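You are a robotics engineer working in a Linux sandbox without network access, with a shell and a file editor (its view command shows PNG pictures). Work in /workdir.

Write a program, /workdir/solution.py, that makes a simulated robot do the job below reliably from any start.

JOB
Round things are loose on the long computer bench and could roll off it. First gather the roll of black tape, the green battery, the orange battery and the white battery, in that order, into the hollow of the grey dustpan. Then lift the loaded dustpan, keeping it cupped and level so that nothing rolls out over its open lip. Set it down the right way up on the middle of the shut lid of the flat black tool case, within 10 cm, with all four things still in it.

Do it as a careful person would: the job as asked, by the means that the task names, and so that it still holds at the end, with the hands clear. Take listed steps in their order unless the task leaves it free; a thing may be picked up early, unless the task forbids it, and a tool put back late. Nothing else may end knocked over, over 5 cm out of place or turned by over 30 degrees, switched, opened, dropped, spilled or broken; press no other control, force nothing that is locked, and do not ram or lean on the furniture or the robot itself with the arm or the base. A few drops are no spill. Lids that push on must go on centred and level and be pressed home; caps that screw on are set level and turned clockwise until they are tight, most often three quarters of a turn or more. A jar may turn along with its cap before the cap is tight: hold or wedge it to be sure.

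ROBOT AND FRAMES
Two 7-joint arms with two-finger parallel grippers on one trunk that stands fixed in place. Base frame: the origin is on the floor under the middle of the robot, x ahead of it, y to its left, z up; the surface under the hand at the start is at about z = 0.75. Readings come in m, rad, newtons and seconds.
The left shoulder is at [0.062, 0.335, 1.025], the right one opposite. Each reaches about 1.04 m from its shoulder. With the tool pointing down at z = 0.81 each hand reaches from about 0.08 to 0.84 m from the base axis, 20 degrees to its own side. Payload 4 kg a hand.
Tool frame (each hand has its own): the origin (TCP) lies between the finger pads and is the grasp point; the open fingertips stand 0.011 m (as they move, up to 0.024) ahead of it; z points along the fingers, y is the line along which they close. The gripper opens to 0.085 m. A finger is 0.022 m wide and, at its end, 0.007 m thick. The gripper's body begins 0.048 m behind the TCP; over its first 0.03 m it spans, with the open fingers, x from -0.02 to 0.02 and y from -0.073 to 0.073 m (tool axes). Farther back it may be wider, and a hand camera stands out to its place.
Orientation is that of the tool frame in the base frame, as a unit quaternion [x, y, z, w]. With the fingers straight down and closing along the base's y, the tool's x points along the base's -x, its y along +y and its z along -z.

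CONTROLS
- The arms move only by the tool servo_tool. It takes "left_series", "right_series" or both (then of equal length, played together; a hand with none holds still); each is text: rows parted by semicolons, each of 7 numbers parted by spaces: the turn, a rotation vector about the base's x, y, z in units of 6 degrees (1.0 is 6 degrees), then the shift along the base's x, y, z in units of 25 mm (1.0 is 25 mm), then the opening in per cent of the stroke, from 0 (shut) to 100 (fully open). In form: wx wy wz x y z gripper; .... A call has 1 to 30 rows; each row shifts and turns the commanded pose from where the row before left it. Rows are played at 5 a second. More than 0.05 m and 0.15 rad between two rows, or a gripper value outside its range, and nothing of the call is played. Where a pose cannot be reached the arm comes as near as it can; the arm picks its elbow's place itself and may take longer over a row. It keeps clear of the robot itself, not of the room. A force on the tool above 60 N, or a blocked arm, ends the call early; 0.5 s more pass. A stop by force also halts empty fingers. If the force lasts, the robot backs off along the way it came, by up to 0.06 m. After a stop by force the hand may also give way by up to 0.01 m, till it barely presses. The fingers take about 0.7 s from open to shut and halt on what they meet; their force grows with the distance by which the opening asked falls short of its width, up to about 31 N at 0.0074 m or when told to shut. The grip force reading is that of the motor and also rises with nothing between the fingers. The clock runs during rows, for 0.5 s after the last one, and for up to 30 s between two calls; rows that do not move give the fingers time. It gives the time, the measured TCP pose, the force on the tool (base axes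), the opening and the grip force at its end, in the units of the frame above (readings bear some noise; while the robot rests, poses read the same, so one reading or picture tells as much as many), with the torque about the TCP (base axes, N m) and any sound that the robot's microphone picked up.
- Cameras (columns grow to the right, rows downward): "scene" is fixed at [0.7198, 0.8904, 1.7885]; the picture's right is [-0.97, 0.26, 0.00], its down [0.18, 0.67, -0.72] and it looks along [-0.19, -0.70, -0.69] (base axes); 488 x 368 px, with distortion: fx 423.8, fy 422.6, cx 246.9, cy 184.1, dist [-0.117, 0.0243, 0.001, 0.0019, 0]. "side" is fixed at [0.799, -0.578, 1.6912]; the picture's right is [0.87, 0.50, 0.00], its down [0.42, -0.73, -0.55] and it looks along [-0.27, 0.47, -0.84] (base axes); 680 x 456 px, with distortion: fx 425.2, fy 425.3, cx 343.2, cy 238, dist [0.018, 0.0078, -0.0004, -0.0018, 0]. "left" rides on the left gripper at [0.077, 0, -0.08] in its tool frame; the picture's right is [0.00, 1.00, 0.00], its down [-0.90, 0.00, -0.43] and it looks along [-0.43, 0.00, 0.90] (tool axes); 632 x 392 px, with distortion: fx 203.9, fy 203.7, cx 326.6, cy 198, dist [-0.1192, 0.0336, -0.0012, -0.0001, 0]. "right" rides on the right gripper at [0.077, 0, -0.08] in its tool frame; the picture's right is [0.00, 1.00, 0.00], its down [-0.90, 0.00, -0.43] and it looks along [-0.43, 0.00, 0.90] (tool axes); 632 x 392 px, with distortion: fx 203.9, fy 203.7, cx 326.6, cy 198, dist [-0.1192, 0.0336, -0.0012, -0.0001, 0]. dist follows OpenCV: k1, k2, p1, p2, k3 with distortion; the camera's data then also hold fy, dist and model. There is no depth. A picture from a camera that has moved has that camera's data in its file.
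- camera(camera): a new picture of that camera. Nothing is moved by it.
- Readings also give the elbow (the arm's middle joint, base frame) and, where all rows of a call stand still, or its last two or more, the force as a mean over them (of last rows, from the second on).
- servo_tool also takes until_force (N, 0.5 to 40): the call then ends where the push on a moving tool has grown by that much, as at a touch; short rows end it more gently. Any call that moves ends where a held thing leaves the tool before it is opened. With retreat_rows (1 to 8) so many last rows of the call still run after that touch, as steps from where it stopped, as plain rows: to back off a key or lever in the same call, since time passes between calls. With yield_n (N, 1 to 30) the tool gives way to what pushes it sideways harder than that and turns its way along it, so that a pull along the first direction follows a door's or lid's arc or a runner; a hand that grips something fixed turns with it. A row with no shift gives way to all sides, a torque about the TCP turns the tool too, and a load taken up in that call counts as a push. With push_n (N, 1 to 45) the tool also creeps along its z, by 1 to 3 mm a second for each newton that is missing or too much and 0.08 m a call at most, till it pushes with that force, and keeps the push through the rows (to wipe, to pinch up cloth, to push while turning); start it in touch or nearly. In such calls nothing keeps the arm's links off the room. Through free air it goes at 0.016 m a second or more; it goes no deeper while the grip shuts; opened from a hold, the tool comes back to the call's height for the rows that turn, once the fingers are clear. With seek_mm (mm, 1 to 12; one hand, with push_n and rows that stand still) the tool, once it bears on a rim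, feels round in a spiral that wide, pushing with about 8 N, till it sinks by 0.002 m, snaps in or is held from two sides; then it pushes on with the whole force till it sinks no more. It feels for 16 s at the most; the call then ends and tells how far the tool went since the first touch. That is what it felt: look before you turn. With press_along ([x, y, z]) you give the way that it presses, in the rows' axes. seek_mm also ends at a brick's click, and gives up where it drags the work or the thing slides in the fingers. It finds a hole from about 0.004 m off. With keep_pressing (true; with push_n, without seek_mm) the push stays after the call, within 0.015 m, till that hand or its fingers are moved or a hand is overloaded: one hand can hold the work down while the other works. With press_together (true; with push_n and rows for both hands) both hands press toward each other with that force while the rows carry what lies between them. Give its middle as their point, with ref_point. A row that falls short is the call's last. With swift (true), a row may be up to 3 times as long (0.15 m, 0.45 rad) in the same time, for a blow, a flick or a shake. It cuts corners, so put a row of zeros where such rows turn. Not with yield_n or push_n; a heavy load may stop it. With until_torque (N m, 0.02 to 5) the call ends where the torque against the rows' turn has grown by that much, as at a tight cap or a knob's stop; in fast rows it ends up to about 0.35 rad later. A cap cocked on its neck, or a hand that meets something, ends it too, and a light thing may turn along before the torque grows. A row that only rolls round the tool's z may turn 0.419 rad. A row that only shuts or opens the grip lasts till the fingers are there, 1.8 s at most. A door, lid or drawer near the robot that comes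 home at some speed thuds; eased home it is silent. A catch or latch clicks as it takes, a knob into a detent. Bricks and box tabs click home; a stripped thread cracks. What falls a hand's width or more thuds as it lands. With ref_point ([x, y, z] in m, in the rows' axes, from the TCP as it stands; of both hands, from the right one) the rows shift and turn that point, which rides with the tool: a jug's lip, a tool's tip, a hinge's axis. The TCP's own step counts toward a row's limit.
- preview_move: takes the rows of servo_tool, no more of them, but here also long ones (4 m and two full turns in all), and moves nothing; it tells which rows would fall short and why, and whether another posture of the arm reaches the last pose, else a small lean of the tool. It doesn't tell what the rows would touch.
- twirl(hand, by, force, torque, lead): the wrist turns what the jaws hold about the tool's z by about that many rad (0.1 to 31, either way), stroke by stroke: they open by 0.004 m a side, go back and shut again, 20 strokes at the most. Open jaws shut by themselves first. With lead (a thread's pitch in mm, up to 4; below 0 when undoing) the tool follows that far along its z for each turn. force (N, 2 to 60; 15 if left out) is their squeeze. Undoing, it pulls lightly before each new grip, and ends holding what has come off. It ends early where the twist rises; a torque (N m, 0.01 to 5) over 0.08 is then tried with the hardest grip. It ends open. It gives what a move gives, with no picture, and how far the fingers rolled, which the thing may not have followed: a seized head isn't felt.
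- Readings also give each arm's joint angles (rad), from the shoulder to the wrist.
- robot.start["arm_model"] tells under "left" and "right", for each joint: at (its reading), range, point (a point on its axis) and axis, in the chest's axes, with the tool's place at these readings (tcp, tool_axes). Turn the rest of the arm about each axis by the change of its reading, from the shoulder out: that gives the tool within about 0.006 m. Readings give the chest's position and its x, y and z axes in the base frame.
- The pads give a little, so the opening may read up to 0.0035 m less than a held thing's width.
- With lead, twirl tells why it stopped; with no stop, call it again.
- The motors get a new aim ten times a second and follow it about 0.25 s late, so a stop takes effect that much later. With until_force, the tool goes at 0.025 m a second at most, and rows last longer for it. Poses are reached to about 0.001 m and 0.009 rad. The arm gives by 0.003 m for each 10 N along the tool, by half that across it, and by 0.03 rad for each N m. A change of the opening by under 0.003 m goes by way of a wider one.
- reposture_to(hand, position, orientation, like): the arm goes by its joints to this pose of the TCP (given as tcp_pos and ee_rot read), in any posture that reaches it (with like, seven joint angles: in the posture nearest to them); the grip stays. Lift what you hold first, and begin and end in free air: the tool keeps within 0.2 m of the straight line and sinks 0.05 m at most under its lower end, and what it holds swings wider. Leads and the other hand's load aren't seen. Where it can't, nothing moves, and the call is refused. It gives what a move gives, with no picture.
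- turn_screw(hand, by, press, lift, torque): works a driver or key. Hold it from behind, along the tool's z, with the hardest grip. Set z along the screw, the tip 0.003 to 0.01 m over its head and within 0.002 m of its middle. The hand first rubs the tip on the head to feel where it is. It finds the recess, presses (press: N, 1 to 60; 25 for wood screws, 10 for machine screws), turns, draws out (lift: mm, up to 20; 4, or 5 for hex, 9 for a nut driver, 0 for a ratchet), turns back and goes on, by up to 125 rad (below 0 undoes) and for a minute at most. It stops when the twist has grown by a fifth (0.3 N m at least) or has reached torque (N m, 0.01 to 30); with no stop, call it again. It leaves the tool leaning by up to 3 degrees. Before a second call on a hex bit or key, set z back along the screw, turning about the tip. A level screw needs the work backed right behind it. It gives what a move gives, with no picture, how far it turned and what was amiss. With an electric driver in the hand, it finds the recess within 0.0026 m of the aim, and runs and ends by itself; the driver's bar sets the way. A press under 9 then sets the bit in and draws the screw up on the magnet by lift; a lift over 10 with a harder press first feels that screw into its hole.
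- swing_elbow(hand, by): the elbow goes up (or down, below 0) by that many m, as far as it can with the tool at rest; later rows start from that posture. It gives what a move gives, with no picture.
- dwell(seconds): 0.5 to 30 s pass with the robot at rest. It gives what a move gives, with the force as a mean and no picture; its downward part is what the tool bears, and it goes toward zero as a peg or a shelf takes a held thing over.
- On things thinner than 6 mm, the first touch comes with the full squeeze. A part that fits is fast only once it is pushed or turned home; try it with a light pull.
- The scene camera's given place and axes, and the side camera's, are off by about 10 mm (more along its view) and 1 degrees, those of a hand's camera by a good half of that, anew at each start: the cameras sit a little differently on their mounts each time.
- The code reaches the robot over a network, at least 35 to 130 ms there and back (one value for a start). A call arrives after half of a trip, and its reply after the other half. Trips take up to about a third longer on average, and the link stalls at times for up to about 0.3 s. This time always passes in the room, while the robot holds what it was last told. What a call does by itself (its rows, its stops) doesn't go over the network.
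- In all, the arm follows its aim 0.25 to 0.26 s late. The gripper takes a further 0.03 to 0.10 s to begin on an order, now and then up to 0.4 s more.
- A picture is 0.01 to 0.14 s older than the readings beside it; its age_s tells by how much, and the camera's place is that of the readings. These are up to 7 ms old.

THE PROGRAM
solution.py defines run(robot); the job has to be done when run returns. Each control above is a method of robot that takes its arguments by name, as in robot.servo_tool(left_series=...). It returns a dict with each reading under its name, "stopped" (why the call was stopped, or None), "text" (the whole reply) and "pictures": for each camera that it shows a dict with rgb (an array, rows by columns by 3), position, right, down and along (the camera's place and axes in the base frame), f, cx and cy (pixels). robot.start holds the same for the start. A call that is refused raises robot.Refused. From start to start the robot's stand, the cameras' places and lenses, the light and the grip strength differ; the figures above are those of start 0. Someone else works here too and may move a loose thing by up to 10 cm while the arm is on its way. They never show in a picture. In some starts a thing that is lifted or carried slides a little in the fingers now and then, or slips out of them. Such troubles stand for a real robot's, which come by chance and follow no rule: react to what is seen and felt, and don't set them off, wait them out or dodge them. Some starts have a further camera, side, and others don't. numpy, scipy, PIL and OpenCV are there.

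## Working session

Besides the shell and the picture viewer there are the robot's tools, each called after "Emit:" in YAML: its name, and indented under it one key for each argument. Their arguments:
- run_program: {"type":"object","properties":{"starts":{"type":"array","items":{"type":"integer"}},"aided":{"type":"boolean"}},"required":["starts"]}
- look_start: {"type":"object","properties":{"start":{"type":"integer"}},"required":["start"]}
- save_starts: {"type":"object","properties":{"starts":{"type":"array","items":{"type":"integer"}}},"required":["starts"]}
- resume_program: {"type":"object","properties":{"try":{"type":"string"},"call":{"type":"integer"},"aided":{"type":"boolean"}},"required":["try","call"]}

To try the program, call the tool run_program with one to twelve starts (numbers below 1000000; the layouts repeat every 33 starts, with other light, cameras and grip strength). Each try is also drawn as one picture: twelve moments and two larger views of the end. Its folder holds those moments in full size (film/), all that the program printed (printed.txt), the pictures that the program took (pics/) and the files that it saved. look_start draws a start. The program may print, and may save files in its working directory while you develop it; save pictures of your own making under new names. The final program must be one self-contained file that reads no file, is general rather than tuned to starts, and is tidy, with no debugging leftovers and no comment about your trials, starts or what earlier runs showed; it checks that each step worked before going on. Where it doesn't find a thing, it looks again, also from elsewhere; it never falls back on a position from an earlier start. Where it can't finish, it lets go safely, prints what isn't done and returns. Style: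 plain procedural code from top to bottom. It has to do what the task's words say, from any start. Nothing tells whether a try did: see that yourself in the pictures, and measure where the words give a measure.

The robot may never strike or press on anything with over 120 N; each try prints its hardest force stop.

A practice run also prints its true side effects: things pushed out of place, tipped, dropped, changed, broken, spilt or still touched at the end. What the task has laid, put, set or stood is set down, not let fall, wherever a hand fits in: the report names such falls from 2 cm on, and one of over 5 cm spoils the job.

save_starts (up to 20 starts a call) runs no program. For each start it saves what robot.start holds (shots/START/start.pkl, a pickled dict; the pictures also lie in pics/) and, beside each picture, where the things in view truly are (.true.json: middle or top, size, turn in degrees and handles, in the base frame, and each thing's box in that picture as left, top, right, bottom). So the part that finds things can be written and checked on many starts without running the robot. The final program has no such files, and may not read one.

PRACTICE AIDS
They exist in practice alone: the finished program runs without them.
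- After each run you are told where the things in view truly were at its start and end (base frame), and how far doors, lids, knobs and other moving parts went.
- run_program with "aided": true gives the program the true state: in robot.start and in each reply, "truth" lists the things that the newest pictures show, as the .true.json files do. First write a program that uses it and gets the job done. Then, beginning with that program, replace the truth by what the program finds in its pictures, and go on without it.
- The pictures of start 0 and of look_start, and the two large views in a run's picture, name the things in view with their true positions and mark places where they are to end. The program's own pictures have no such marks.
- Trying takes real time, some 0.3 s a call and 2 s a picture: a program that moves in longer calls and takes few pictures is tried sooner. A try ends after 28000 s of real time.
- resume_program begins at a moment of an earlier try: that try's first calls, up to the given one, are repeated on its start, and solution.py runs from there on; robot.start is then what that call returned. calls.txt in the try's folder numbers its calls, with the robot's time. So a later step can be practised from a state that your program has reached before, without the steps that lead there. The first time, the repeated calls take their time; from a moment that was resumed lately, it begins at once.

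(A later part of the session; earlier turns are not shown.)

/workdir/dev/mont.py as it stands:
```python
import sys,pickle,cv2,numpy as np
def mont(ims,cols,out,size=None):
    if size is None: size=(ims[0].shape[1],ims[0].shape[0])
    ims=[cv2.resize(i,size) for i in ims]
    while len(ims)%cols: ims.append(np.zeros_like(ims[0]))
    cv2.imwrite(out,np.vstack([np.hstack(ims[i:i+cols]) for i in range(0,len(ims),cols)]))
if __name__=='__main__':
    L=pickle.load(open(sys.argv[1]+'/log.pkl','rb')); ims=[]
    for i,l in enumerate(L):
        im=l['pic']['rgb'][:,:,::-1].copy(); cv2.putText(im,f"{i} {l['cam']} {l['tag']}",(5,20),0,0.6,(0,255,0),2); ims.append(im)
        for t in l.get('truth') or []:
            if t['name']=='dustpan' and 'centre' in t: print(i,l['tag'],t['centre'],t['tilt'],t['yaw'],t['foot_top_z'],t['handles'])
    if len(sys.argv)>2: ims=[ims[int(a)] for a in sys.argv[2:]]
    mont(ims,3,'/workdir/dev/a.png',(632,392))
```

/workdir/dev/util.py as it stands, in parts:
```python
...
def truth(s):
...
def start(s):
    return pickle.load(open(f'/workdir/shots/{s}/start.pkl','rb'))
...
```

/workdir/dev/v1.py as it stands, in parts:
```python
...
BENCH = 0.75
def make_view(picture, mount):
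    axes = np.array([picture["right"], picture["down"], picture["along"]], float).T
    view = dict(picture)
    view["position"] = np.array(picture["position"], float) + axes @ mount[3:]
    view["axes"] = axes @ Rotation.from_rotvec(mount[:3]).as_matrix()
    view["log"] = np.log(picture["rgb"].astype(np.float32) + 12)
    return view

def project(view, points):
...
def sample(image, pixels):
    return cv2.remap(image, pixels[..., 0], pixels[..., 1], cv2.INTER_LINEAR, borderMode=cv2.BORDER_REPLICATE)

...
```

View /workdir/dev/a.png

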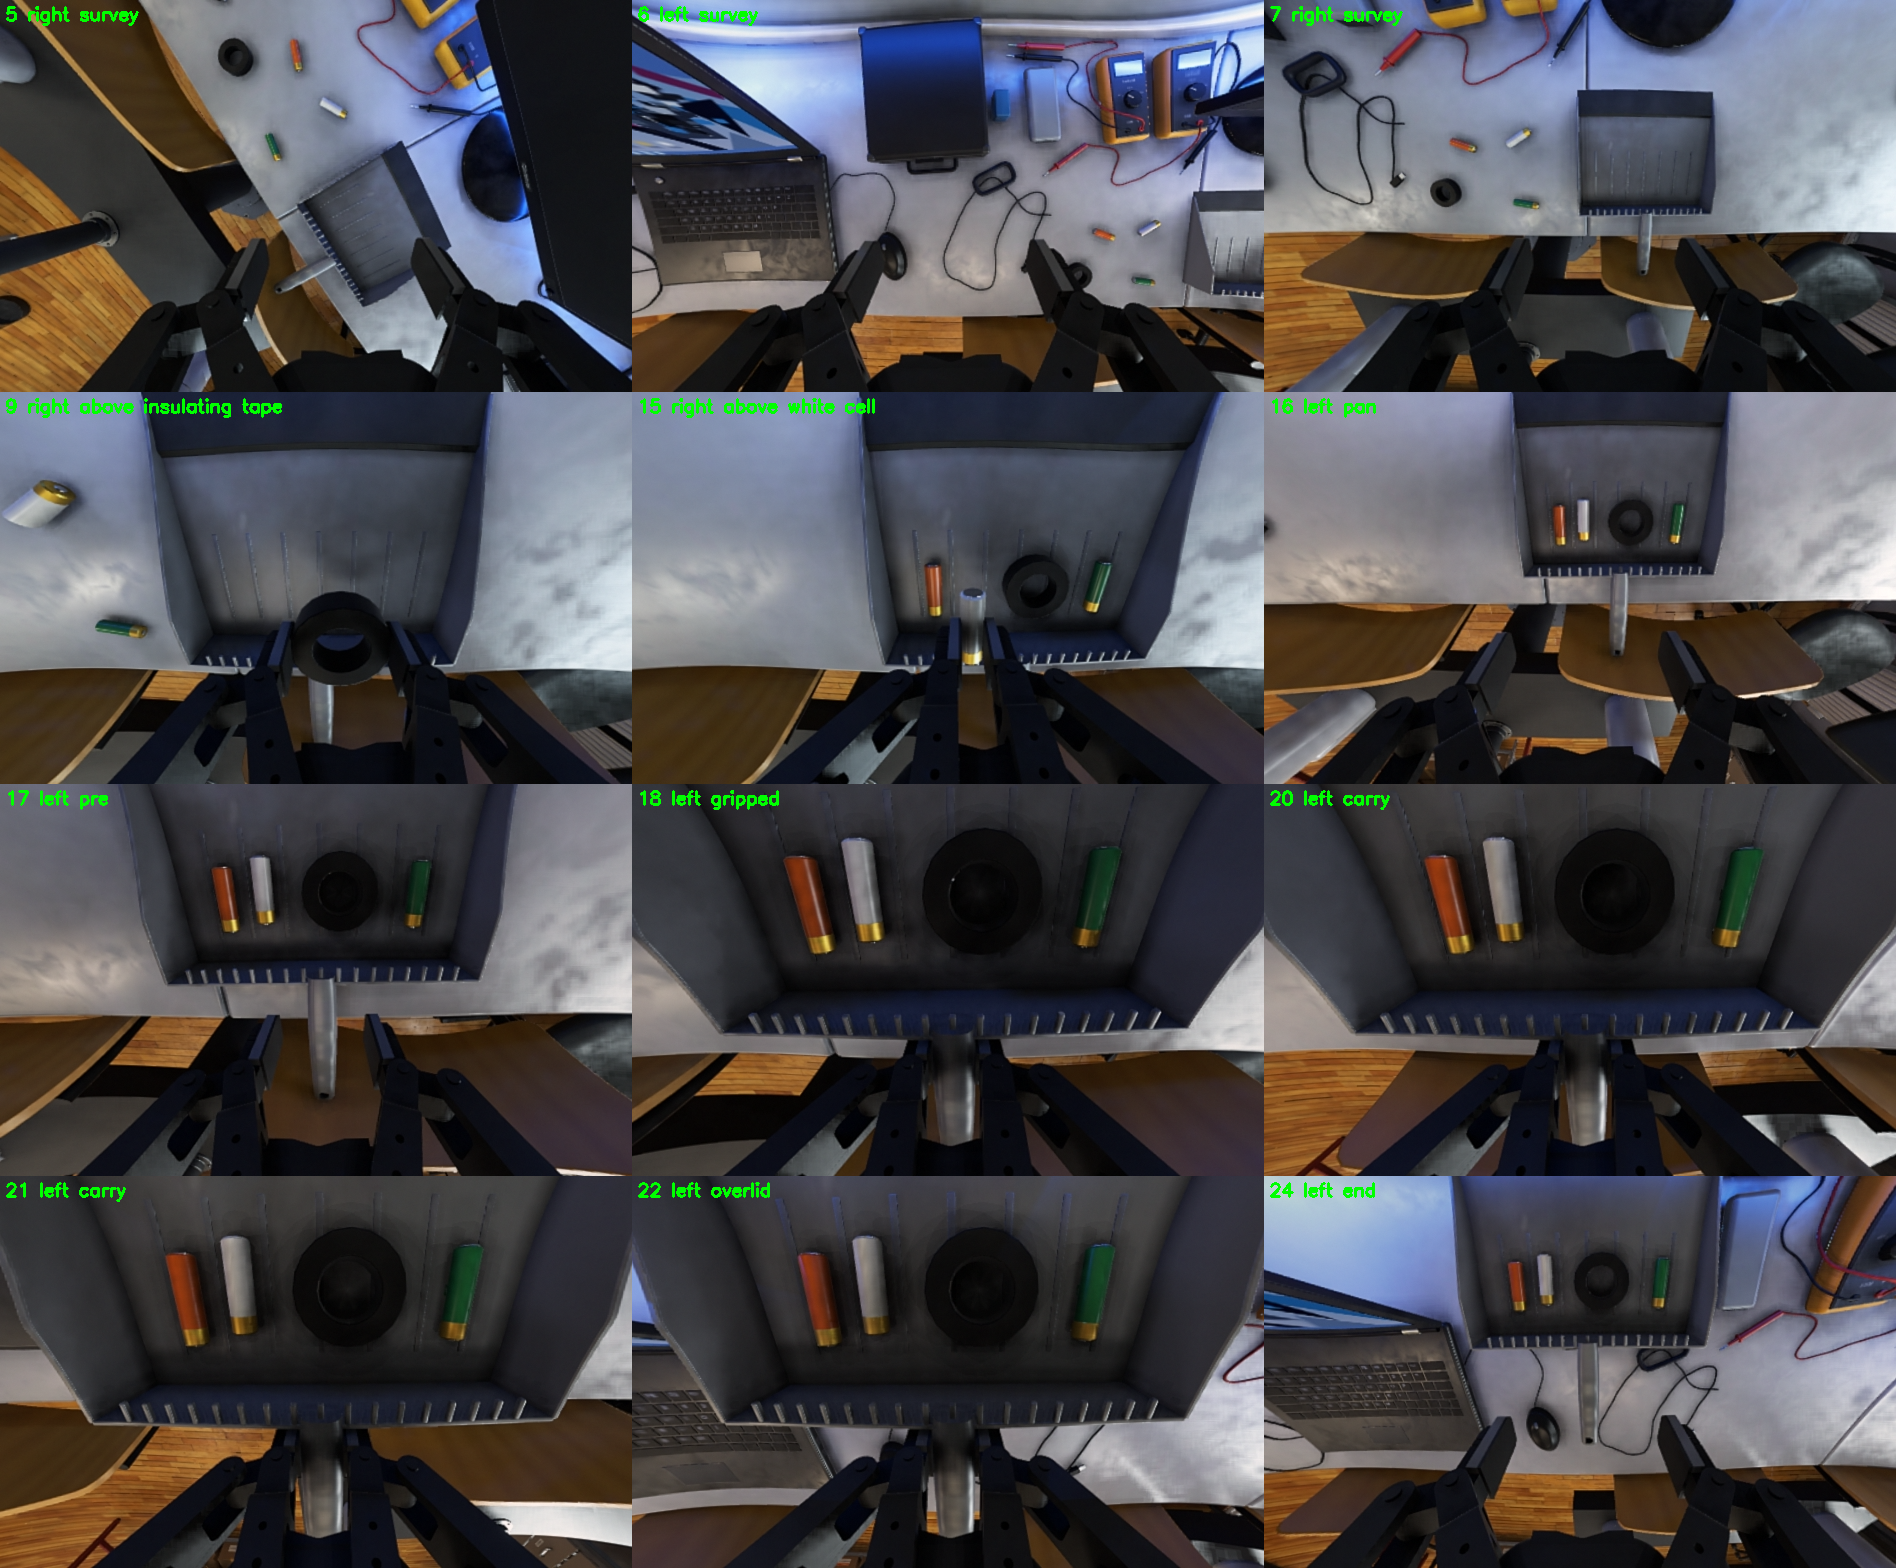

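View /workdir/dev/m_scene.png

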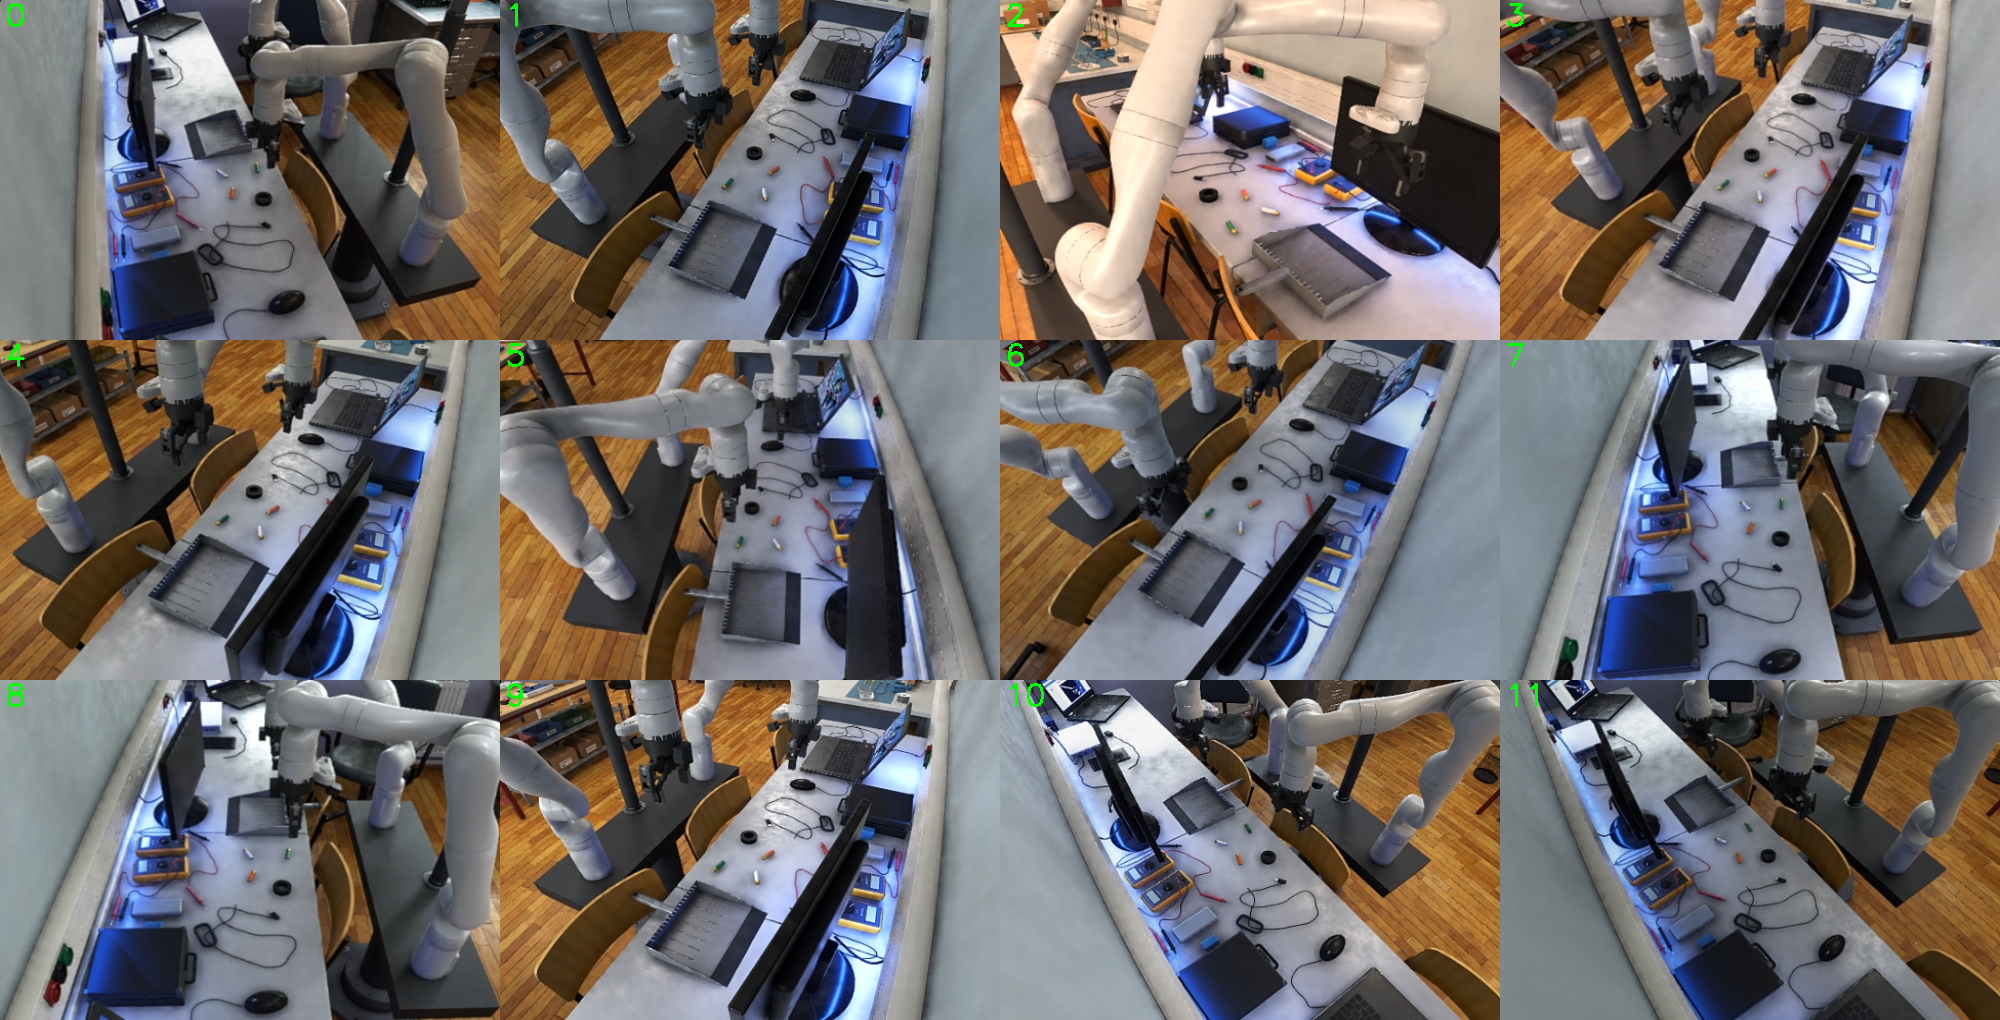

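```bash
cd /workdir && cat > dev/ov.py <<'E'
import sys,pickle; sys.path.insert(0,'dev')
from v1 import *
from mont import mont
def pan_truth(l):
    for t in l['truth'] or []:
        if t['name']=='dustpan' and 'centre' in t: return t
def wire(view,im,segs,origin,yaw,sc,col=(0,255,0)):
    R=Rotation.from_euler('z',yaw,degrees=True)
    for a,b in segs:
        P=origin+R.apply(np.linspace(a,b,14)); uv,_=project(view,P)
        for p in uv: cv2.circle(im,tuple(np.round((p+0.5)*sc-0.5).astype(int)),1,col,-1)
if __name__=='__main__':
    W=0.1225;H=0.052
    segs=[((0,-W,H),(0,W,H)),((0.2175,-W,0),(0.2175,W,0)),((0.174,-W,0.004),(0.174,W,0.004))]
    for s in (-1,1): segs+=[((0,s*W,H),(0.052,s*W,H)),((0.052,s*W,H),(0.2175,s*W,0.003)),((0,s*W,0),(0.2175,s*W,0)),((0,s*0.011,0.047),(-0.126,s*0.011,0.052))]
    ims=[]
    for run,i in (('004_start1',7),('004_start1',5),('004_start1',9),('004_start1',16),('004_start1',17),('004_start1',6)):
        l=pickle.load(open(f'runs/{run}/cal.pkl','rb'))[i]; v=make_view(l['pic'],l['mount']); t=pan_truth(l)
        o=np.array([t['centre'][0]-0.046,t['centre'][1],0.75])
        im=cv2.resize(l['pic']['rgb'][:,:,::-1],None,fx=4,fy=4,interpolation=cv2.INTER_CUBIC); im=(255*(im/255.)**0.7).astype(np.uint8)
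        wire(v,im,segs,o,t['yaw'],4)
        c,_=project(v,o+[0.06,0,0.03]); 
        pts,_=project(v,o+np.array([[-0.1,-W,H],[-0.1,W,H],[0.22,W,0],[0.22,-W,0]]))
        x0,y0=np.maximum(pts.min(0)*4-40,0).astype(int); x1,y1=(pts.max(0)*4+40).astype(int)
        ims.append(im[y0:y1,x0:x1])
    mont(ims,3,'dev/a.png',(660,760))
E
python3 dev/ov.py && echo done
```

```text
done
```

View /workdir/dev/a.png

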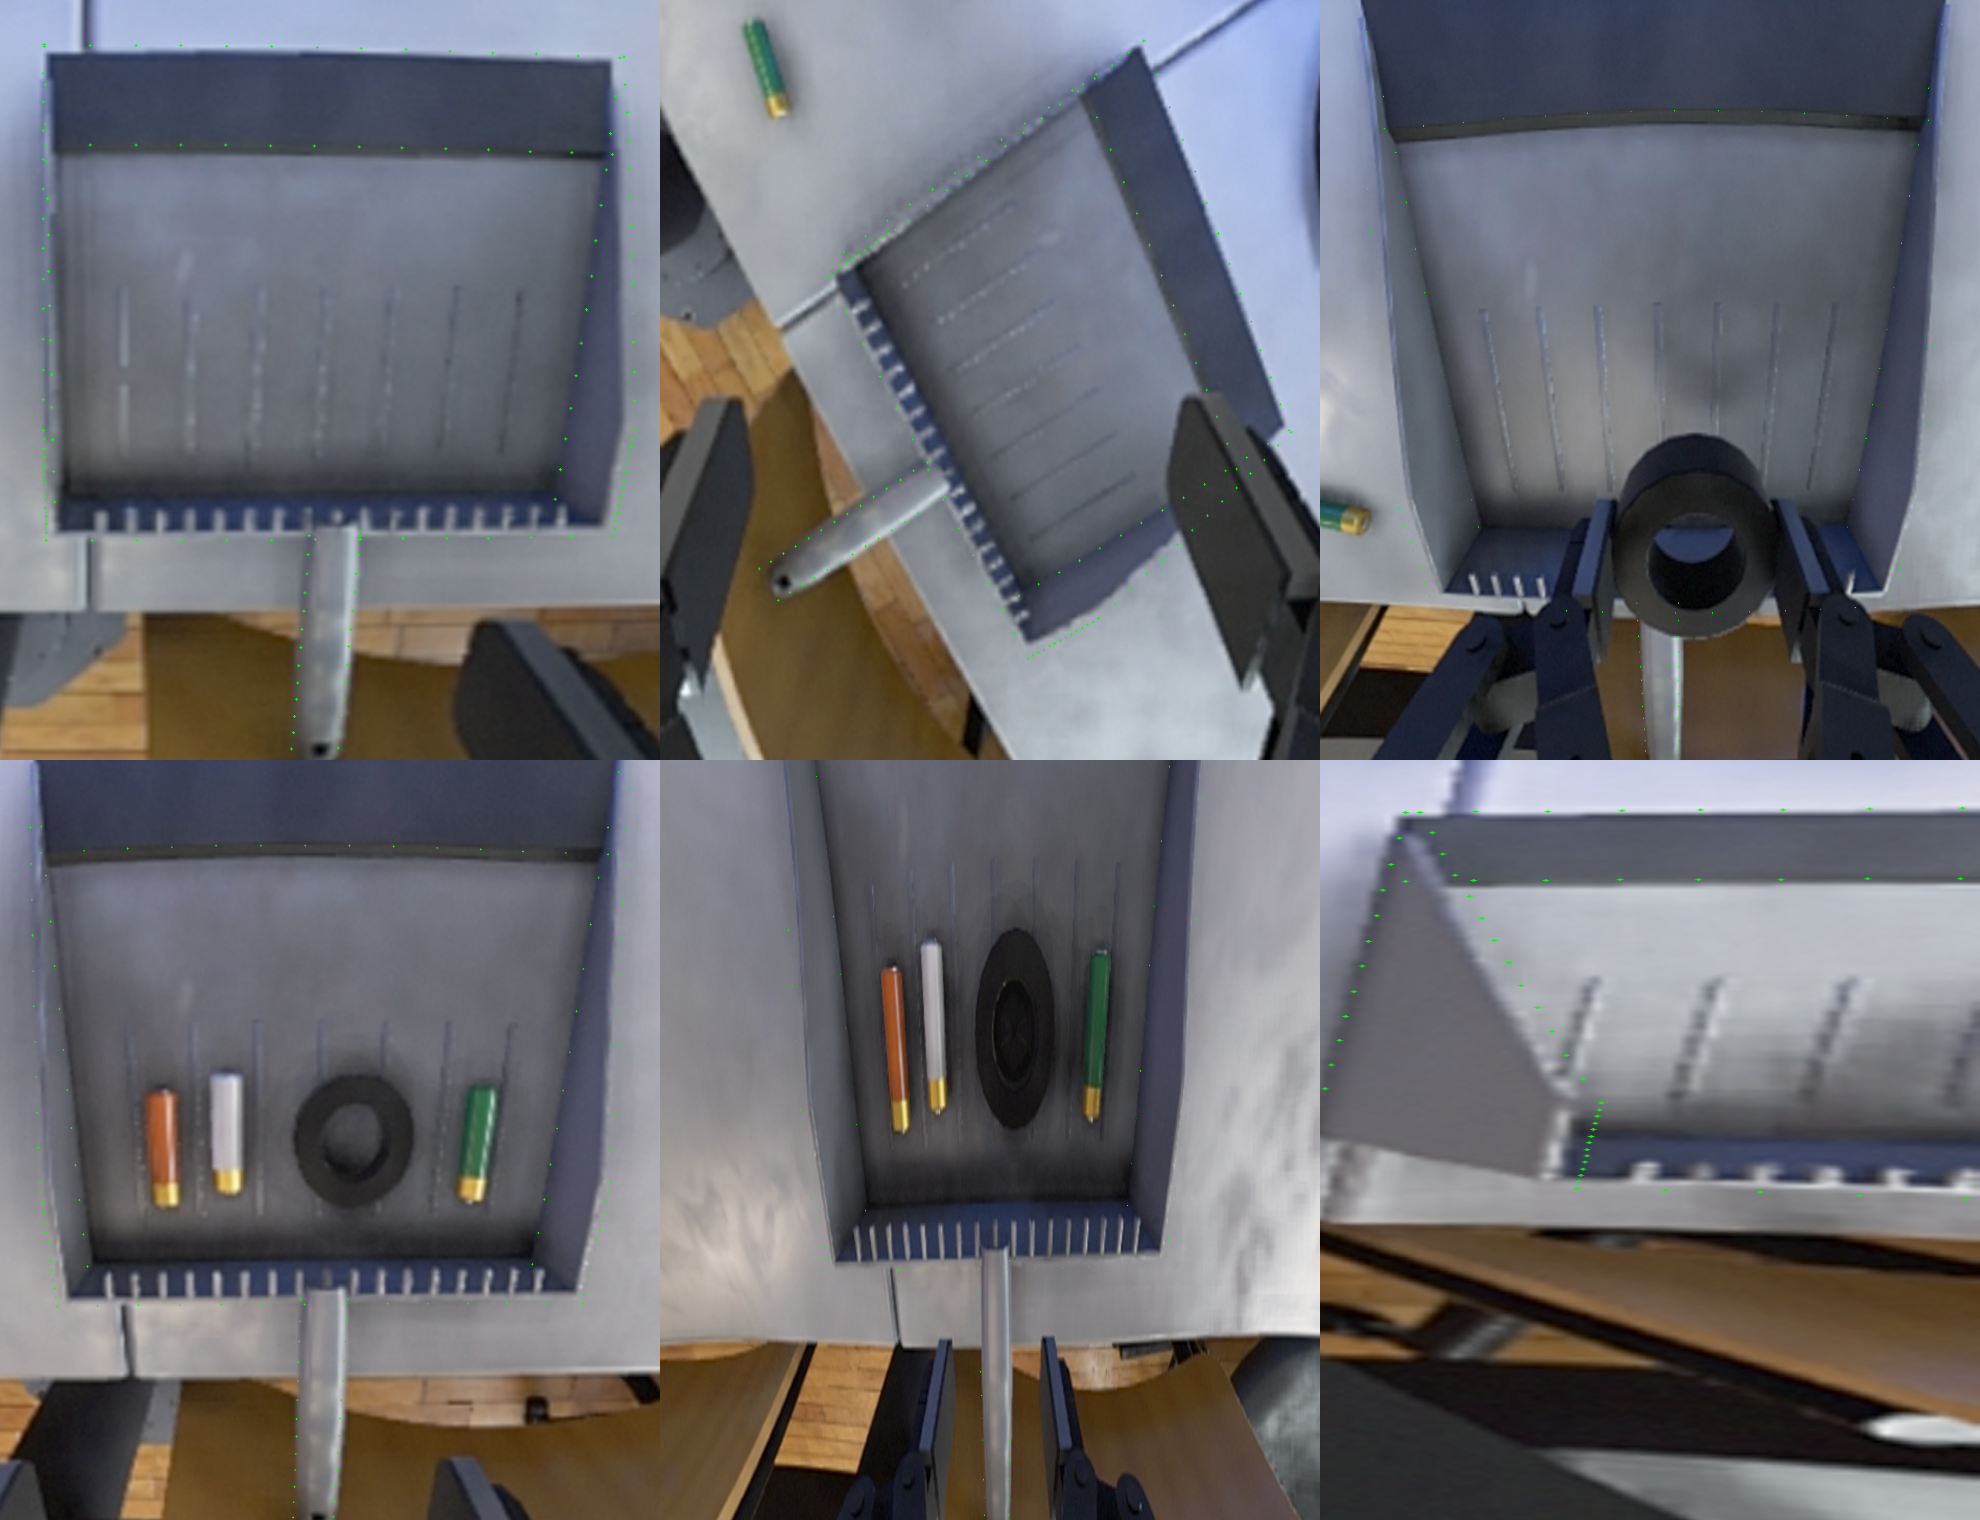

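```bash
cd /workdir && python3 - <<'E'
import sys; sys.path.insert(0,'dev')
from util import *
np.set_printoptions(precision=2,suppress=True,linewidth=200)
s=start(0); m=s['arm_model']['left']; print(m.keys() if isinstance(m,dict) else type(m)); print(m)
for i in range(20):
    s=start(i); print(i,np.array(s['left_tcp_pos']),np.array(s['left_joint angles']),np.array(s['right_tcp_pos']),np.array(s['right_joint angles']),np.array(s['left_ee_rot']),np.array(s['right_ee_rot']))
T=truth(0)
for k in T: 
    if 'case' in k or 'dustpan' in k or 'meter' in k or 'lead' in k or 'probe' in k: print(k,T[k])
E
```

```text
dict_keys(['at', 'range', 'point', 'axis', 'slides', 'tcp', 'tool_axes'])
{'at': [0.39235, 0.41836, -0.28588, 1.37445, 0.11746, 1.36537, 2.46301], 'range': [[-3.05433, 3.05433], [-2.19911, 2.19911], [-3.05433, 3.05433], [0.03491, 2.53073], [-3.05433, 3.05433], [-2.04204, 2.04204], [-3.05433, 3.05433]], 'point': [[0.06, 0.33, -0.1284], [0.0621, 0.335, 0.0], [0.1435, 0.3082, 0.1922], [0.2186, 0.2705, 0.3852], [0.3736, 0.1373, 0.3434], [0.4542, 0.0721, 0.3218], [0.4541, 0.072, 0.1543]], 'axis': [[0.0, 0.0, -1.0], [0.3823, 0.924, 0.0], [0.3754, -0.1553, 0.9137], [0.6049, 0.788, -0.1146], [0.762, -0.6146, -0.204], [0.6279, 0.7783, 0.0001], [0.0001, 0.0001, -1.0]], 'slides': [False, False, False, False, False, False, False], 'tcp': [0.4541, 0.072, 0.0123], 'tool_axes': [[-1.0, 0.0002, -0.0001], [0.0002, 1.0, 0.0001], [0.0001, 0.0001, -1.0]]}
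0 [0.45 0.07 1.04] [ 0.39  0.42 -0.29  1.37  0.12  1.36  2.46] [ 0.38 -0.26  1.12] [-0.93  0.31 -1.53  1.55  0.31  1.58  2.55] [0. 1. 0. 0.] [0. 1. 0. 0.]
1 [0.44 0.13 1.1 ] [ 0.13  0.32 -0.49  1.36  0.15  1.5   2.53] [ 0.43 -0.16  1.11] [-0.01  0.27 -0.59  1.38  0.15  1.53  2.57] [0. 1. 0. 0.] [0. 1. 0. 0.]
2 [0.52 0.16 1.03] [-0.06  0.53 -0.69  1.32  0.34  1.4   2.52] [ 0.56 -0.4   1.03] [ 0.43  0.64  1.09  1.31 -0.56  1.51 -2.54] [0. 1. 0. 0.] [0. 1. 0. 0.]
3 [0.45 0.07 1.11] [ 0.4   0.4  -0.3   1.17  0.12  1.59  2.47] [ 0.39 -0.24  1.12] [-0.81  0.34 -1.47  1.52  0.34  1.58  2.49] [0. 1. 0. 0.] [0. 1. 0. 0.]
4 [0.51 0.18 1.03] [-0.13  0.52 -0.73  1.37  0.34  1.38  2.54] [ 0.42 -0.18  1.12] [-0.17  0.26 -0.74  1.39  0.17  1.56  2.58] [0. 1. 0. 0.] [0. 1. 0. 0.]
5 [0.51 0.19 1.05] [-0.18  0.52 -0.83  1.32  0.38  1.46  2.52] [ 0.41 -0.2   1.08] [-0.55  0.37 -1.26  1.55  0.36  1.48  2.42] [0. 1. 0. 0.] [0. 1. 0. 0.]
6 [0.45 0.11 1.09] [ 0.22  0.36 -0.46  1.31  0.16  1.5   2.48] [ 0.45 -0.31  1.09] [-0.82  0.49 -1.39  1.49  0.48  1.56  2.58] [0. 1. 0. 0.] [0. 1. 0. 0.]
7 [0.44 0.12 1.12] [ 0.21  0.33 -0.42  1.26  0.13  1.58  2.52] [ 0.41 -0.21  1.11] [-0.59  0.35 -1.29  1.48  0.34  1.56  2.45] [0. 1. 0. 0.] [0. 1. 0. 0.]
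8 [0.43 0.16 1.13] [ 0.02  0.27 -0.56  1.32  0.14  1.59  2.58] [ 0.45 -0.3   1.03] [-0.77  0.5  -1.27  1.64  0.48  1.37  2.58] [0. 1. 0. 0.] [0. 1. 0. 0.]
9 [0.53 0.13 1.03] [ 0.04  0.56 -0.63  1.25  0.32  1.43  2.5 ] [ 0.38 -0.26  1.12] [ 2.1  -0.51  1.26  1.62  0.49  1.68  2.31] [ 0.  1. -0.  0.] [0. 1. 0. 0.]
10 [0.43 0.16 1.07] [-0.09  0.3  -0.68  1.51  0.19  1.4   2.53] [ 0.47 -0.27  1.06] [-0.65  0.59 -1.38  1.47  0.58  1.55  2.44] [0. 1. 0. 0.] [0. 1. 0. 0.]
11 [0.44 0.13 1.12] [ 0.18  0.31 -0.45  1.26  0.13  1.59  2.54] [ 0.45 -0.3   1.06] [-0.8   0.56 -1.42  1.56  0.55  1.5   2.5 ] [0. 1. 0. 0.] [0. 1. 0. 0.]
12 [0.45 0.11 1.11] [ 0.24  0.35 -0.43  1.24  0.14  1.57  2.5 ] [ 0.43 -0.33  1.12] [-0.91  0.41 -1.39  1.42  0.41  1.63  2.7 ] [0. 1. 0. 0.] [0. 1. 0. 0.]
13 [0.43 0.17 1.09] [-0.02  0.25 -0.55  1.47  0.13  1.46  2.61] [ 0.4  -0.23  1.1 ] [-0.69  0.33 -1.32  1.56  0.32  1.5   2.5 ] [0. 1. 0. 0.] [0. 1. 0. 0.]
14 [0.44 0.12 1.04] [ 0.1   0.38 -0.58  1.47  0.21  1.35  2.44] [ 0.46 -0.28  1.09] [-0.72  0.6  -1.49  1.43  0.6   1.64  2.44] [0. 1. 0. 0.] [0. 1. 0. 0.]
15 [0.45 0.09 1.08] [ 0.33  0.38 -0.35  1.29  0.13  1.49  2.48] [ 0.5  -0.37  1.03] [ 0.63  0.49  1.14  1.51 -0.45  1.43 -2.62] [0. 1. 0. 0.] [0. 1. 0. 0.]
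16 [0.42 0.18 1.08] [-0.02  0.23 -0.51  1.53  0.11  1.41  2.64] [ 0.4  -0.23  1.11] [-0.77  0.45 -1.58  1.53  0.45  1.61  2.35] [0. 1. 0. 0.] [0. 1. 0. 0.]
17 [0.51 0.19 1.03] [-0.2   0.53 -0.85  1.38  0.4   1.41  2.5 ] [ 0.49 -0.24  1.06] [-0.46  0.51 -1.08  1.43  0.45  1.47  2.52] [0. 1. 0. 0.] [0. 1. 0. 0.]
18 [0.45 0.1  1.1 ] [ 0.27  0.36 -0.41  1.27  0.14  1.54  2.48] [ 0.39 -0.24  1.11] [-0.79  0.32 -1.41  1.53  0.31  1.55  2.52] [0. 1. 0. 0.] [0. 1. 0. 0.]
19 [0.43 0.16 1.08] [ 0.04  0.27 -0.5   1.47  0.13  1.44  2.59] [ 0.43 -0.18  1.12] [-0.21  0.29 -0.83  1.38  0.21  1.56  2.53] [0. 1. 0. 0.] [0. 1. 0. 0.]
dustpan_top {'name': 'dustpan', 'top': [0.48, -0.39, 0.755], 'size': [0.143, 0.202], 'yaw': 0.0}
dustpan {'name': 'dustpan', 'centre': [0.442, -0.391, 0.782], 'size': [0.343, 0.245, 0.064], 'yaw': 0.0, 'tilt': 0, 'foot_top_z': [0.75, 0.814], 'handles': [[0.323, -0.392, 0.799]], 'box': [180, 279, 340, 431]}
tool case lid {'name': 'tool case lid', 'centre': [0.792, 0.315, 0.811], 'handles': [[0.674, 0.309, 0.802]], 'moves': 'turns', 'axis': [-0.05, 1.0, 0.0], 'pivot': [0.904, 0.321, 0.793], 'now': -0.0, 'shut_open': [0.0, 100.0], 'box': [453, 136, 559, 224]}
red meter probe {'name': 'red meter probe', 'centre': [0.679, 0.044, 0.757], 'size': [0.113, 0.015, 0.015], 'yaw': 125.0, 'tilt': 4, 'foot_top_z': [0.748, 0.766], 'box': [419, 225, 428, 263]}
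red test lead {'name': 'red test lead', 'centre': [0.678, -0.127, 0.757], 'corners': [[0.75, -0.212, 0.793], [0.711, -0.003, 0.755], [0.631, -0.072, 0.752], [0.691, -0.221, 0.757]], 'top_z': 0.793, 'box': [376, 269, 413, 329]}
```

```bash
cd /workdir && cat > dev/v2.py <<'E'
from v1 import *
G=dict(L=0.2165,W=0.121,H=0.049,LIP=0.173,K=0.052,U0=0.0)
def flat(yaw):
    c, s = np.cos(np.radians(yaw)), np.sin(np.radians(yaw))
    return np.stack([c, s], -1), np.stack([-s, c], -1)

def outline(edges):
    """Points along edges (u, v, height at both ends; darker side on the left) with their outward normals."""
    rows = []
    for start, end in np.array(edges, float):
        du, dv, _ = end - start
        length = np.hypot(du, dv)
        count = max(3, round(length / 0.01))
        for share in (np.arange(count) + 0.5) / count:
            rows.append([*(start + share * (end - start)), dv / length, -du / length])
    return np.array(rows)
def pan_outline(L,W,H,LIP,K,U0):
    ring=[(U0,-W,H),(K,-W,H),(L,-W,0),(L,W,0),(K,W,H),(U0,W,H)]
    return outline([*zip(ring,ring[1:]+ring[:1]),((LIP,W,0.003),(LIP,-W,0.003))])
def case_outline(L=0.11,W=0.105,H=0.076):
    ring=[(-L,-W,H),(L,-W,H),(L,W,H),(-L,W,H)]
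    return outline(list(zip(ring,ring[1:]+ring[:1])))

def search(score, low, high, step, keep=6):
    axes = [np.arange(a, b + s / 2, s) for a, b, s in zip(low, high, step)]
    poses = np.stack(np.meshgrid(*axes), -1).reshape(-1, 3)
    values = np.concatenate([score(part, 1.0) for part in np.array_split(poses, len(poses) // 500 + 1)])
    around = np.array(list(itertools.product(range(-2, 3), repeat=3))) * step
    results = []
    for _ in range(keep):
        pose = poses[values.argmax()]
        values[(abs(poses - pose) < 1.5 * np.array(step)).all(1)] = -np.inf
        for scale in (0.5, 0.25, 0.12, 0.06, 0.03):
            near = score(pose + around * scale, scale)
            pose = pose + around[near.argmax()] * scale
        results.append((near.max(), pose))
    return sorted(results, key=lambda result: -result[0])

def find_outline(view, shape, low, high, floor=BENCH, keep=6):
    grey = cv2.GaussianBlur(view["log"][..., :2].mean(2), (0, 0), 0.7)
    def score(poses, scale):
        ahead, left = (axis[:, None] for axis in flat(poses[:, 2]))
        places = poses[:, None, :2] + ahead * shape[:, :1] + left * shape[:, 1:2]
        normals = ahead * shape[:, 3:4] + left * shape[:, 4:5]
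        facing = ((view["position"][:2] - places) * normals).sum(-1) > 0
        heights = floor + np.where(facing, 0, shape[:, 2])[..., None]
        offset = normals * max(0.008 * scale, 0.0015)
        inner, seen = project(view, np.concatenate([places - offset, heights], -1))
        outer, _ = project(view, np.concatenate([places + offset, heights], -1))
        contrast = np.tanh((sample(grey, outer) - sample(grey, inner)) / 0.4) * seen
        return contrast.sum(1) / np.maximum(seen.sum(1), 0.7 * len(shape))
    return search(score, low, high, (0.01, 0.01, 5), keep)
E
cat > dev/t2.py <<'E'
import sys,pickle,time; sys.path.insert(0,'dev')
from v2 import *
from ov import pan_truth
np.set_printoptions(precision=2,suppress=True,linewidth=200)
runs=['003_start0','004_start1','004_start3','004_start4','004_start5','004_start6']
PAN=pan_outline(**G); CASE=case_outline()
for run in runs:
    L=pickle.load(open(f'runs/{run}/cal.pkl','rb'))
    for i,l in enumerate(L):
        t=pan_truth(l); v=make_view(l['pic'],l['mount'])
        if i==6:
            t0=time.time(); r=find_outline(v,CASE,(0.6,0.05,-20),(0.9,0.7,20)); c=[t for t in l['truth'] if t['name']=='tool case lid'][0]['centre']
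            print(run,'CASE',(r[0][1]-[*c[:2],0])*[1e3,1e3,1],np.array([x[0] for x in r]),round(time.time()-t0,1))
        if t is None or t['tilt']>1: continue
        a,_=flat(t['yaw']); o=np.r_[t['centre'][:2]-a*0.046,t['yaw']]
        if i==7: lo,hi=(0.3,-0.65,-40),(0.6,0.2,40)
        elif l['tag'].startswith(('above','pan','pre','left pan','end')): lo,hi=o-[0.113,0.117,23],o+[0.11,0.11,20]
        else: continue
        t0=time.time(); r=find_outline(v,PAN,lo,hi,t['foot_top_z'][0])
        print(run,i,l['cam'],l['tag'][:12],(r[0][1]-o)*[1e3,1e3,1],np.array([x[0] for x in r]),round(time.time()-t0,1))
E
python3 dev/t2.py
```

```text
003_start0 CASE [-1.7  -3.1   3.25] [0.46 0.38 0.38 0.34 0.29 0.28] 0.3
003_start0 7 right survey [-2.8   1.4   0.45] [0.55 0.54 0.54 0.54 0.37 0.32] 0.9
003_start0 11 right above insula [-4.6 -0.7  0.4] [0.54 0.54 0.35 0.29 0.29 0.27] 0.2
003_start0 16 right above green  [-3.9  -0.8   0.45] [0.46 0.46 0.46 0.3  0.23 0.2 ] 0.2
003_start0 21 right above orange [-4.6   0.5   0.45] [0.38 0.38 0.38 0.26 0.23 0.23] 0.2
003_start0 26 right above white  [-4.3  0.4  0.3] [0.51 0.51 0.51 0.36 0.26 0.25] 0.2
003_start0 29 left pan [-0.7  1.2  0.7] [0.58 0.58 0.58 0.42 0.33 0.25] 0.2
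003_start0 30 left pre [3.   0.2  1.05] [0.46 0.46 0.32 0.26 0.18 0.15] 0.1
004_start1 CASE [-2.6  -6.3   3.15] [0.5  0.35 0.34 0.33 0.26 0.2 ] 0.3
004_start1 7 right survey [-2.2  1.3  0. ] [0.54 0.54 0.53 0.35 0.32 0.3 ] 0.8
004_start1 9 right above insula [-3.  -0.4  0.1] [0.55 0.55 0.33 0.31 0.3  0.14] 0.1
004_start1 11 right above green  [-2.7 -0.5  0.3] [0.54 0.54 0.28 0.26 0.24 0.14] 0.1
004_start1 13 right above orange [-3.6  0.4  0.4] [0.39 0.39 0.39 0.27 0.24 0.24] 0.1
004_start1 15 right above white  [-3.3 -0.1  0.4] [0.51 0.51 0.47 0.33 0.25 0.2 ] 0.1
004_start1 16 left pan [-2.    1.1  -0.45] [0.5  0.5  0.46 0.46 0.34 0.3 ] 0.1
004_start1 17 left pre [ 1.1 -0.7  0.4] [0.42 0.42 0.42 0.42 0.29 0.29] 0.1
004_start1 24 left end [13.9 -4.8  0.4] [0.34 0.34 0.23 0.21 0.21 0.2 ] 0.1
004_start3 CASE [-1.1 -2.5  3.6] [0.55 0.55 0.44 0.42 0.38 0.32] 0.2
004_start3 7 right survey [-1.6  1.7  0.3] [0.52 0.52 0.51 0.32 0.3  0.29] 0.6
004_start3 9 right above insula [-2.1  -0.8   0.15] [0.56 0.56 0.35 0.34 0.28 0.15] 0.1
004_start3 11 right above green  [-2.1  -1.4   0.45] [0.5  0.5  0.5  0.47 0.3  0.3 ] 0.1
004_start3 13 right above orange [-2.7 -0.4  0.6] [0.44 0.44 0.35 0.29 0.28 0.23] 0.1
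004_start3 15 right above white  [-2.7 -0.8  0.3] [0.52 0.52 0.51 0.34 0.25 0.12] 0.1
004_start3 16 right pan [-2.   0.5 -0.2] [0.5  0.5  0.45 0.45 0.29 0.29] 0.1
004_start3 17 right pre [ 2.3 -1.4  0.3] [0.44 0.44 0.44 0.44 0.3  0.27] 0.1
004_start3 20 right left pan [-0.6  0.2 -0.2] [0.5  0.5  0.5  0.38 0.28 0.27] 0.1
004_start3 21 left pan [ 0.2   1.1  -0.15] [0.5  0.5  0.5  0.41 0.29 0.24] 0.1
004_start3 22 left pre [ 5.4 -0.4  1. ] [0.43 0.43 0.43 0.43 0.31 0.28] 0.1
004_start4 CASE [-2.  -7.8  3.3] [0.52 0.5  0.38 0.36 0.36 0.36] 0.3
004_start4 7 right survey [-0.7   2.4  -0.05] [0.54 0.54 0.53 0.33 0.32 0.29] 0.9
004_start4 9 right above insula [-2.4  0.8  0.3] [0.53 0.53 0.43 0.33 0.27 0.17] 0.2
004_start4 11 right above green  [-2.1  0.   0.7] [0.44 0.44 0.44 0.38 0.3  0.3 ] 0.2
004_start4 13 right above orange [-1.8  1.8  0.1] [0.39 0.39 0.39 0.39 0.24 0.24] 0.2
004_start4 15 right above white  [-3.    1.5   0.25] [0.5  0.5  0.45 0.44 0.44 0.26] 0.2
004_start4 16 left pan [-1.3   1.1  -0.05] [0.52 0.52 0.52 0.38 0.36 0.22] 0.2
004_start4 17 left pre [ 1.7  -1.    0.25] [0.43 0.43 0.43 0.28 0.18 0.17] 0.1
004_start4 24 left end [12.9 -3.5  0.4] [0.35 0.35 0.25 0.2  0.19 0.19] 0.1
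004_start5 CASE [-1.7 -5.6  3.6] [0.55 0.44 0.43 0.42 0.22 0.21] 0.2
004_start5 7 right survey [-2.2  1.7  0.3] [0.53 0.53 0.51 0.49 0.32 0.3 ] 0.7
004_start5 9 right above insula [-3.9 -0.8  0.6] [0.53 0.53 0.34 0.29 0.24 0.16] 0.1
004_start5 11 right above green  [-3.3 -1.7  0.9] [0.45 0.45 0.42 0.3  0.22 0.18] 0.1
004_start5 13 right above orange [-3.9  0.8  0.3] [0.37 0.37 0.37 0.37 0.32 0.24] 0.1
004_start5 15 right above white  [-3.9 -0.1  0.6] [0.5  0.5  0.5  0.46 0.26 0.21] 0.1
004_start5 16 right pan [-3.   0.5  0.3] [0.49 0.49 0.43 0.29 0.24 0.23] 0.1
004_start5 17 right pre [2.6  3.3  0.25] [0.38 0.38 0.37 0.26 0.25 0.16] 0.1
004_start5 20 right left pan [2.  0.2 0.1] [0.38 0.38 0.38 0.38 0.27 0.27] 0.1
004_start5 21 left pan [0.7  0.5  0.25] [0.46 0.46 0.46 0.46 0.29 0.22] 0.1
004_start5 22 left pre [ 2.3 -0.4  0.1] [0.41 0.41 0.41 0.26 0.26 0.18] 0.1
004_start5 29 left end [14.8  -4.8   0.55] [0.31 0.31 0.24 0.22 0.22 0.15] 0.1
004_start6 CASE [-1.7 -2.2  3.3] [0.55 0.42 0.42 0.39 0.33 0.32] 0.2
004_start6 7 right survey [0.6 3.6 0. ] [0.55 0.55 0.55 0.51 0.33 0.31] 0.7
004_start6 9 right above insula [-0.5   0.3   0.25] [0.53 0.53 0.53 0.53 0.49 0.19] 0.1
004_start6 11 right above green  [-0.2  2.7  0.1] [0.51 0.51 0.46 0.25 0.23 0.13] 0.1
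004_start6 13 right above orange [-1.7  -0.7   0.25] [0.44 0.44 0.4  0.3  0.25 0.25] 0.1
004_start6 15 right above white  [-1.3  -0.6   0.25] [0.51 0.51 0.51 0.49 0.3  0.21] 0.1
004_start6 16 right pan [1.4 2.3 0.3] [0.56 0.56 0.33 0.33 0.32 0.29] 0.1
004_start6 17 right pre [3.9  2.1  0.25] [0.44 0.44 0.31 0.31 0.18 0.18] 0.1
004_start6 20 right left pan [ 2.    1.2  -0.05] [0.52 0.52 0.52 0.52 0.27 0.22] 0.1
004_start6 21 left pan [-0.5  1.7  0.7] [0.45 0.45 0.42 0.31 0.23 0.22] 0.1
004_start6 22 left pre [3.   1.1  0.15] [0.39 0.39 0.27 0.26 0.2  0.19] 0.1
```

```bash
cd /workdir && cat > dev/t3.py <<'E'
import sys,pickle,time; sys.path.insert(0,'dev')
from v2 import *
from ov import pan_truth
from mont import mont
PAN=pan_outline(**G); ims=[]
for run,i in (('004_start1',24),('004_start5',29),('004_start3',22),('004_start5',17),('004_start6',22),('003_start0',30)):
    l=pickle.load(open(f'runs/{run}/cal.pkl','rb'))[i]; v=make_view(l['pic'],l['mount']); t=pan_truth(l)
    a,b=flat(t['yaw']); o=t['centre'][:2]-a*0.046
    im=cv2.resize(l['pic']['rgb'][:,:,::-1],None,fx=3,fy=3,interpolation=cv2.INTER_CUBIC)
    P=np.c_[o+PAN[:,:1]*a+PAN[:,1:2]*b,PAN[:,2]+t['foot_top_z'][0]]; uv,s=project(v,P)
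    for p in uv: cv2.circle(im,tuple(np.round((p+0.5)*3-0.5).astype(int)),2,(0,255,0),-1)
    ims.append(im[150:750,420:1500])
mont(ims,2,'dev/a.png',(972,540))
E
python3 dev/t3.py && echo ok
```

```text
ok
```

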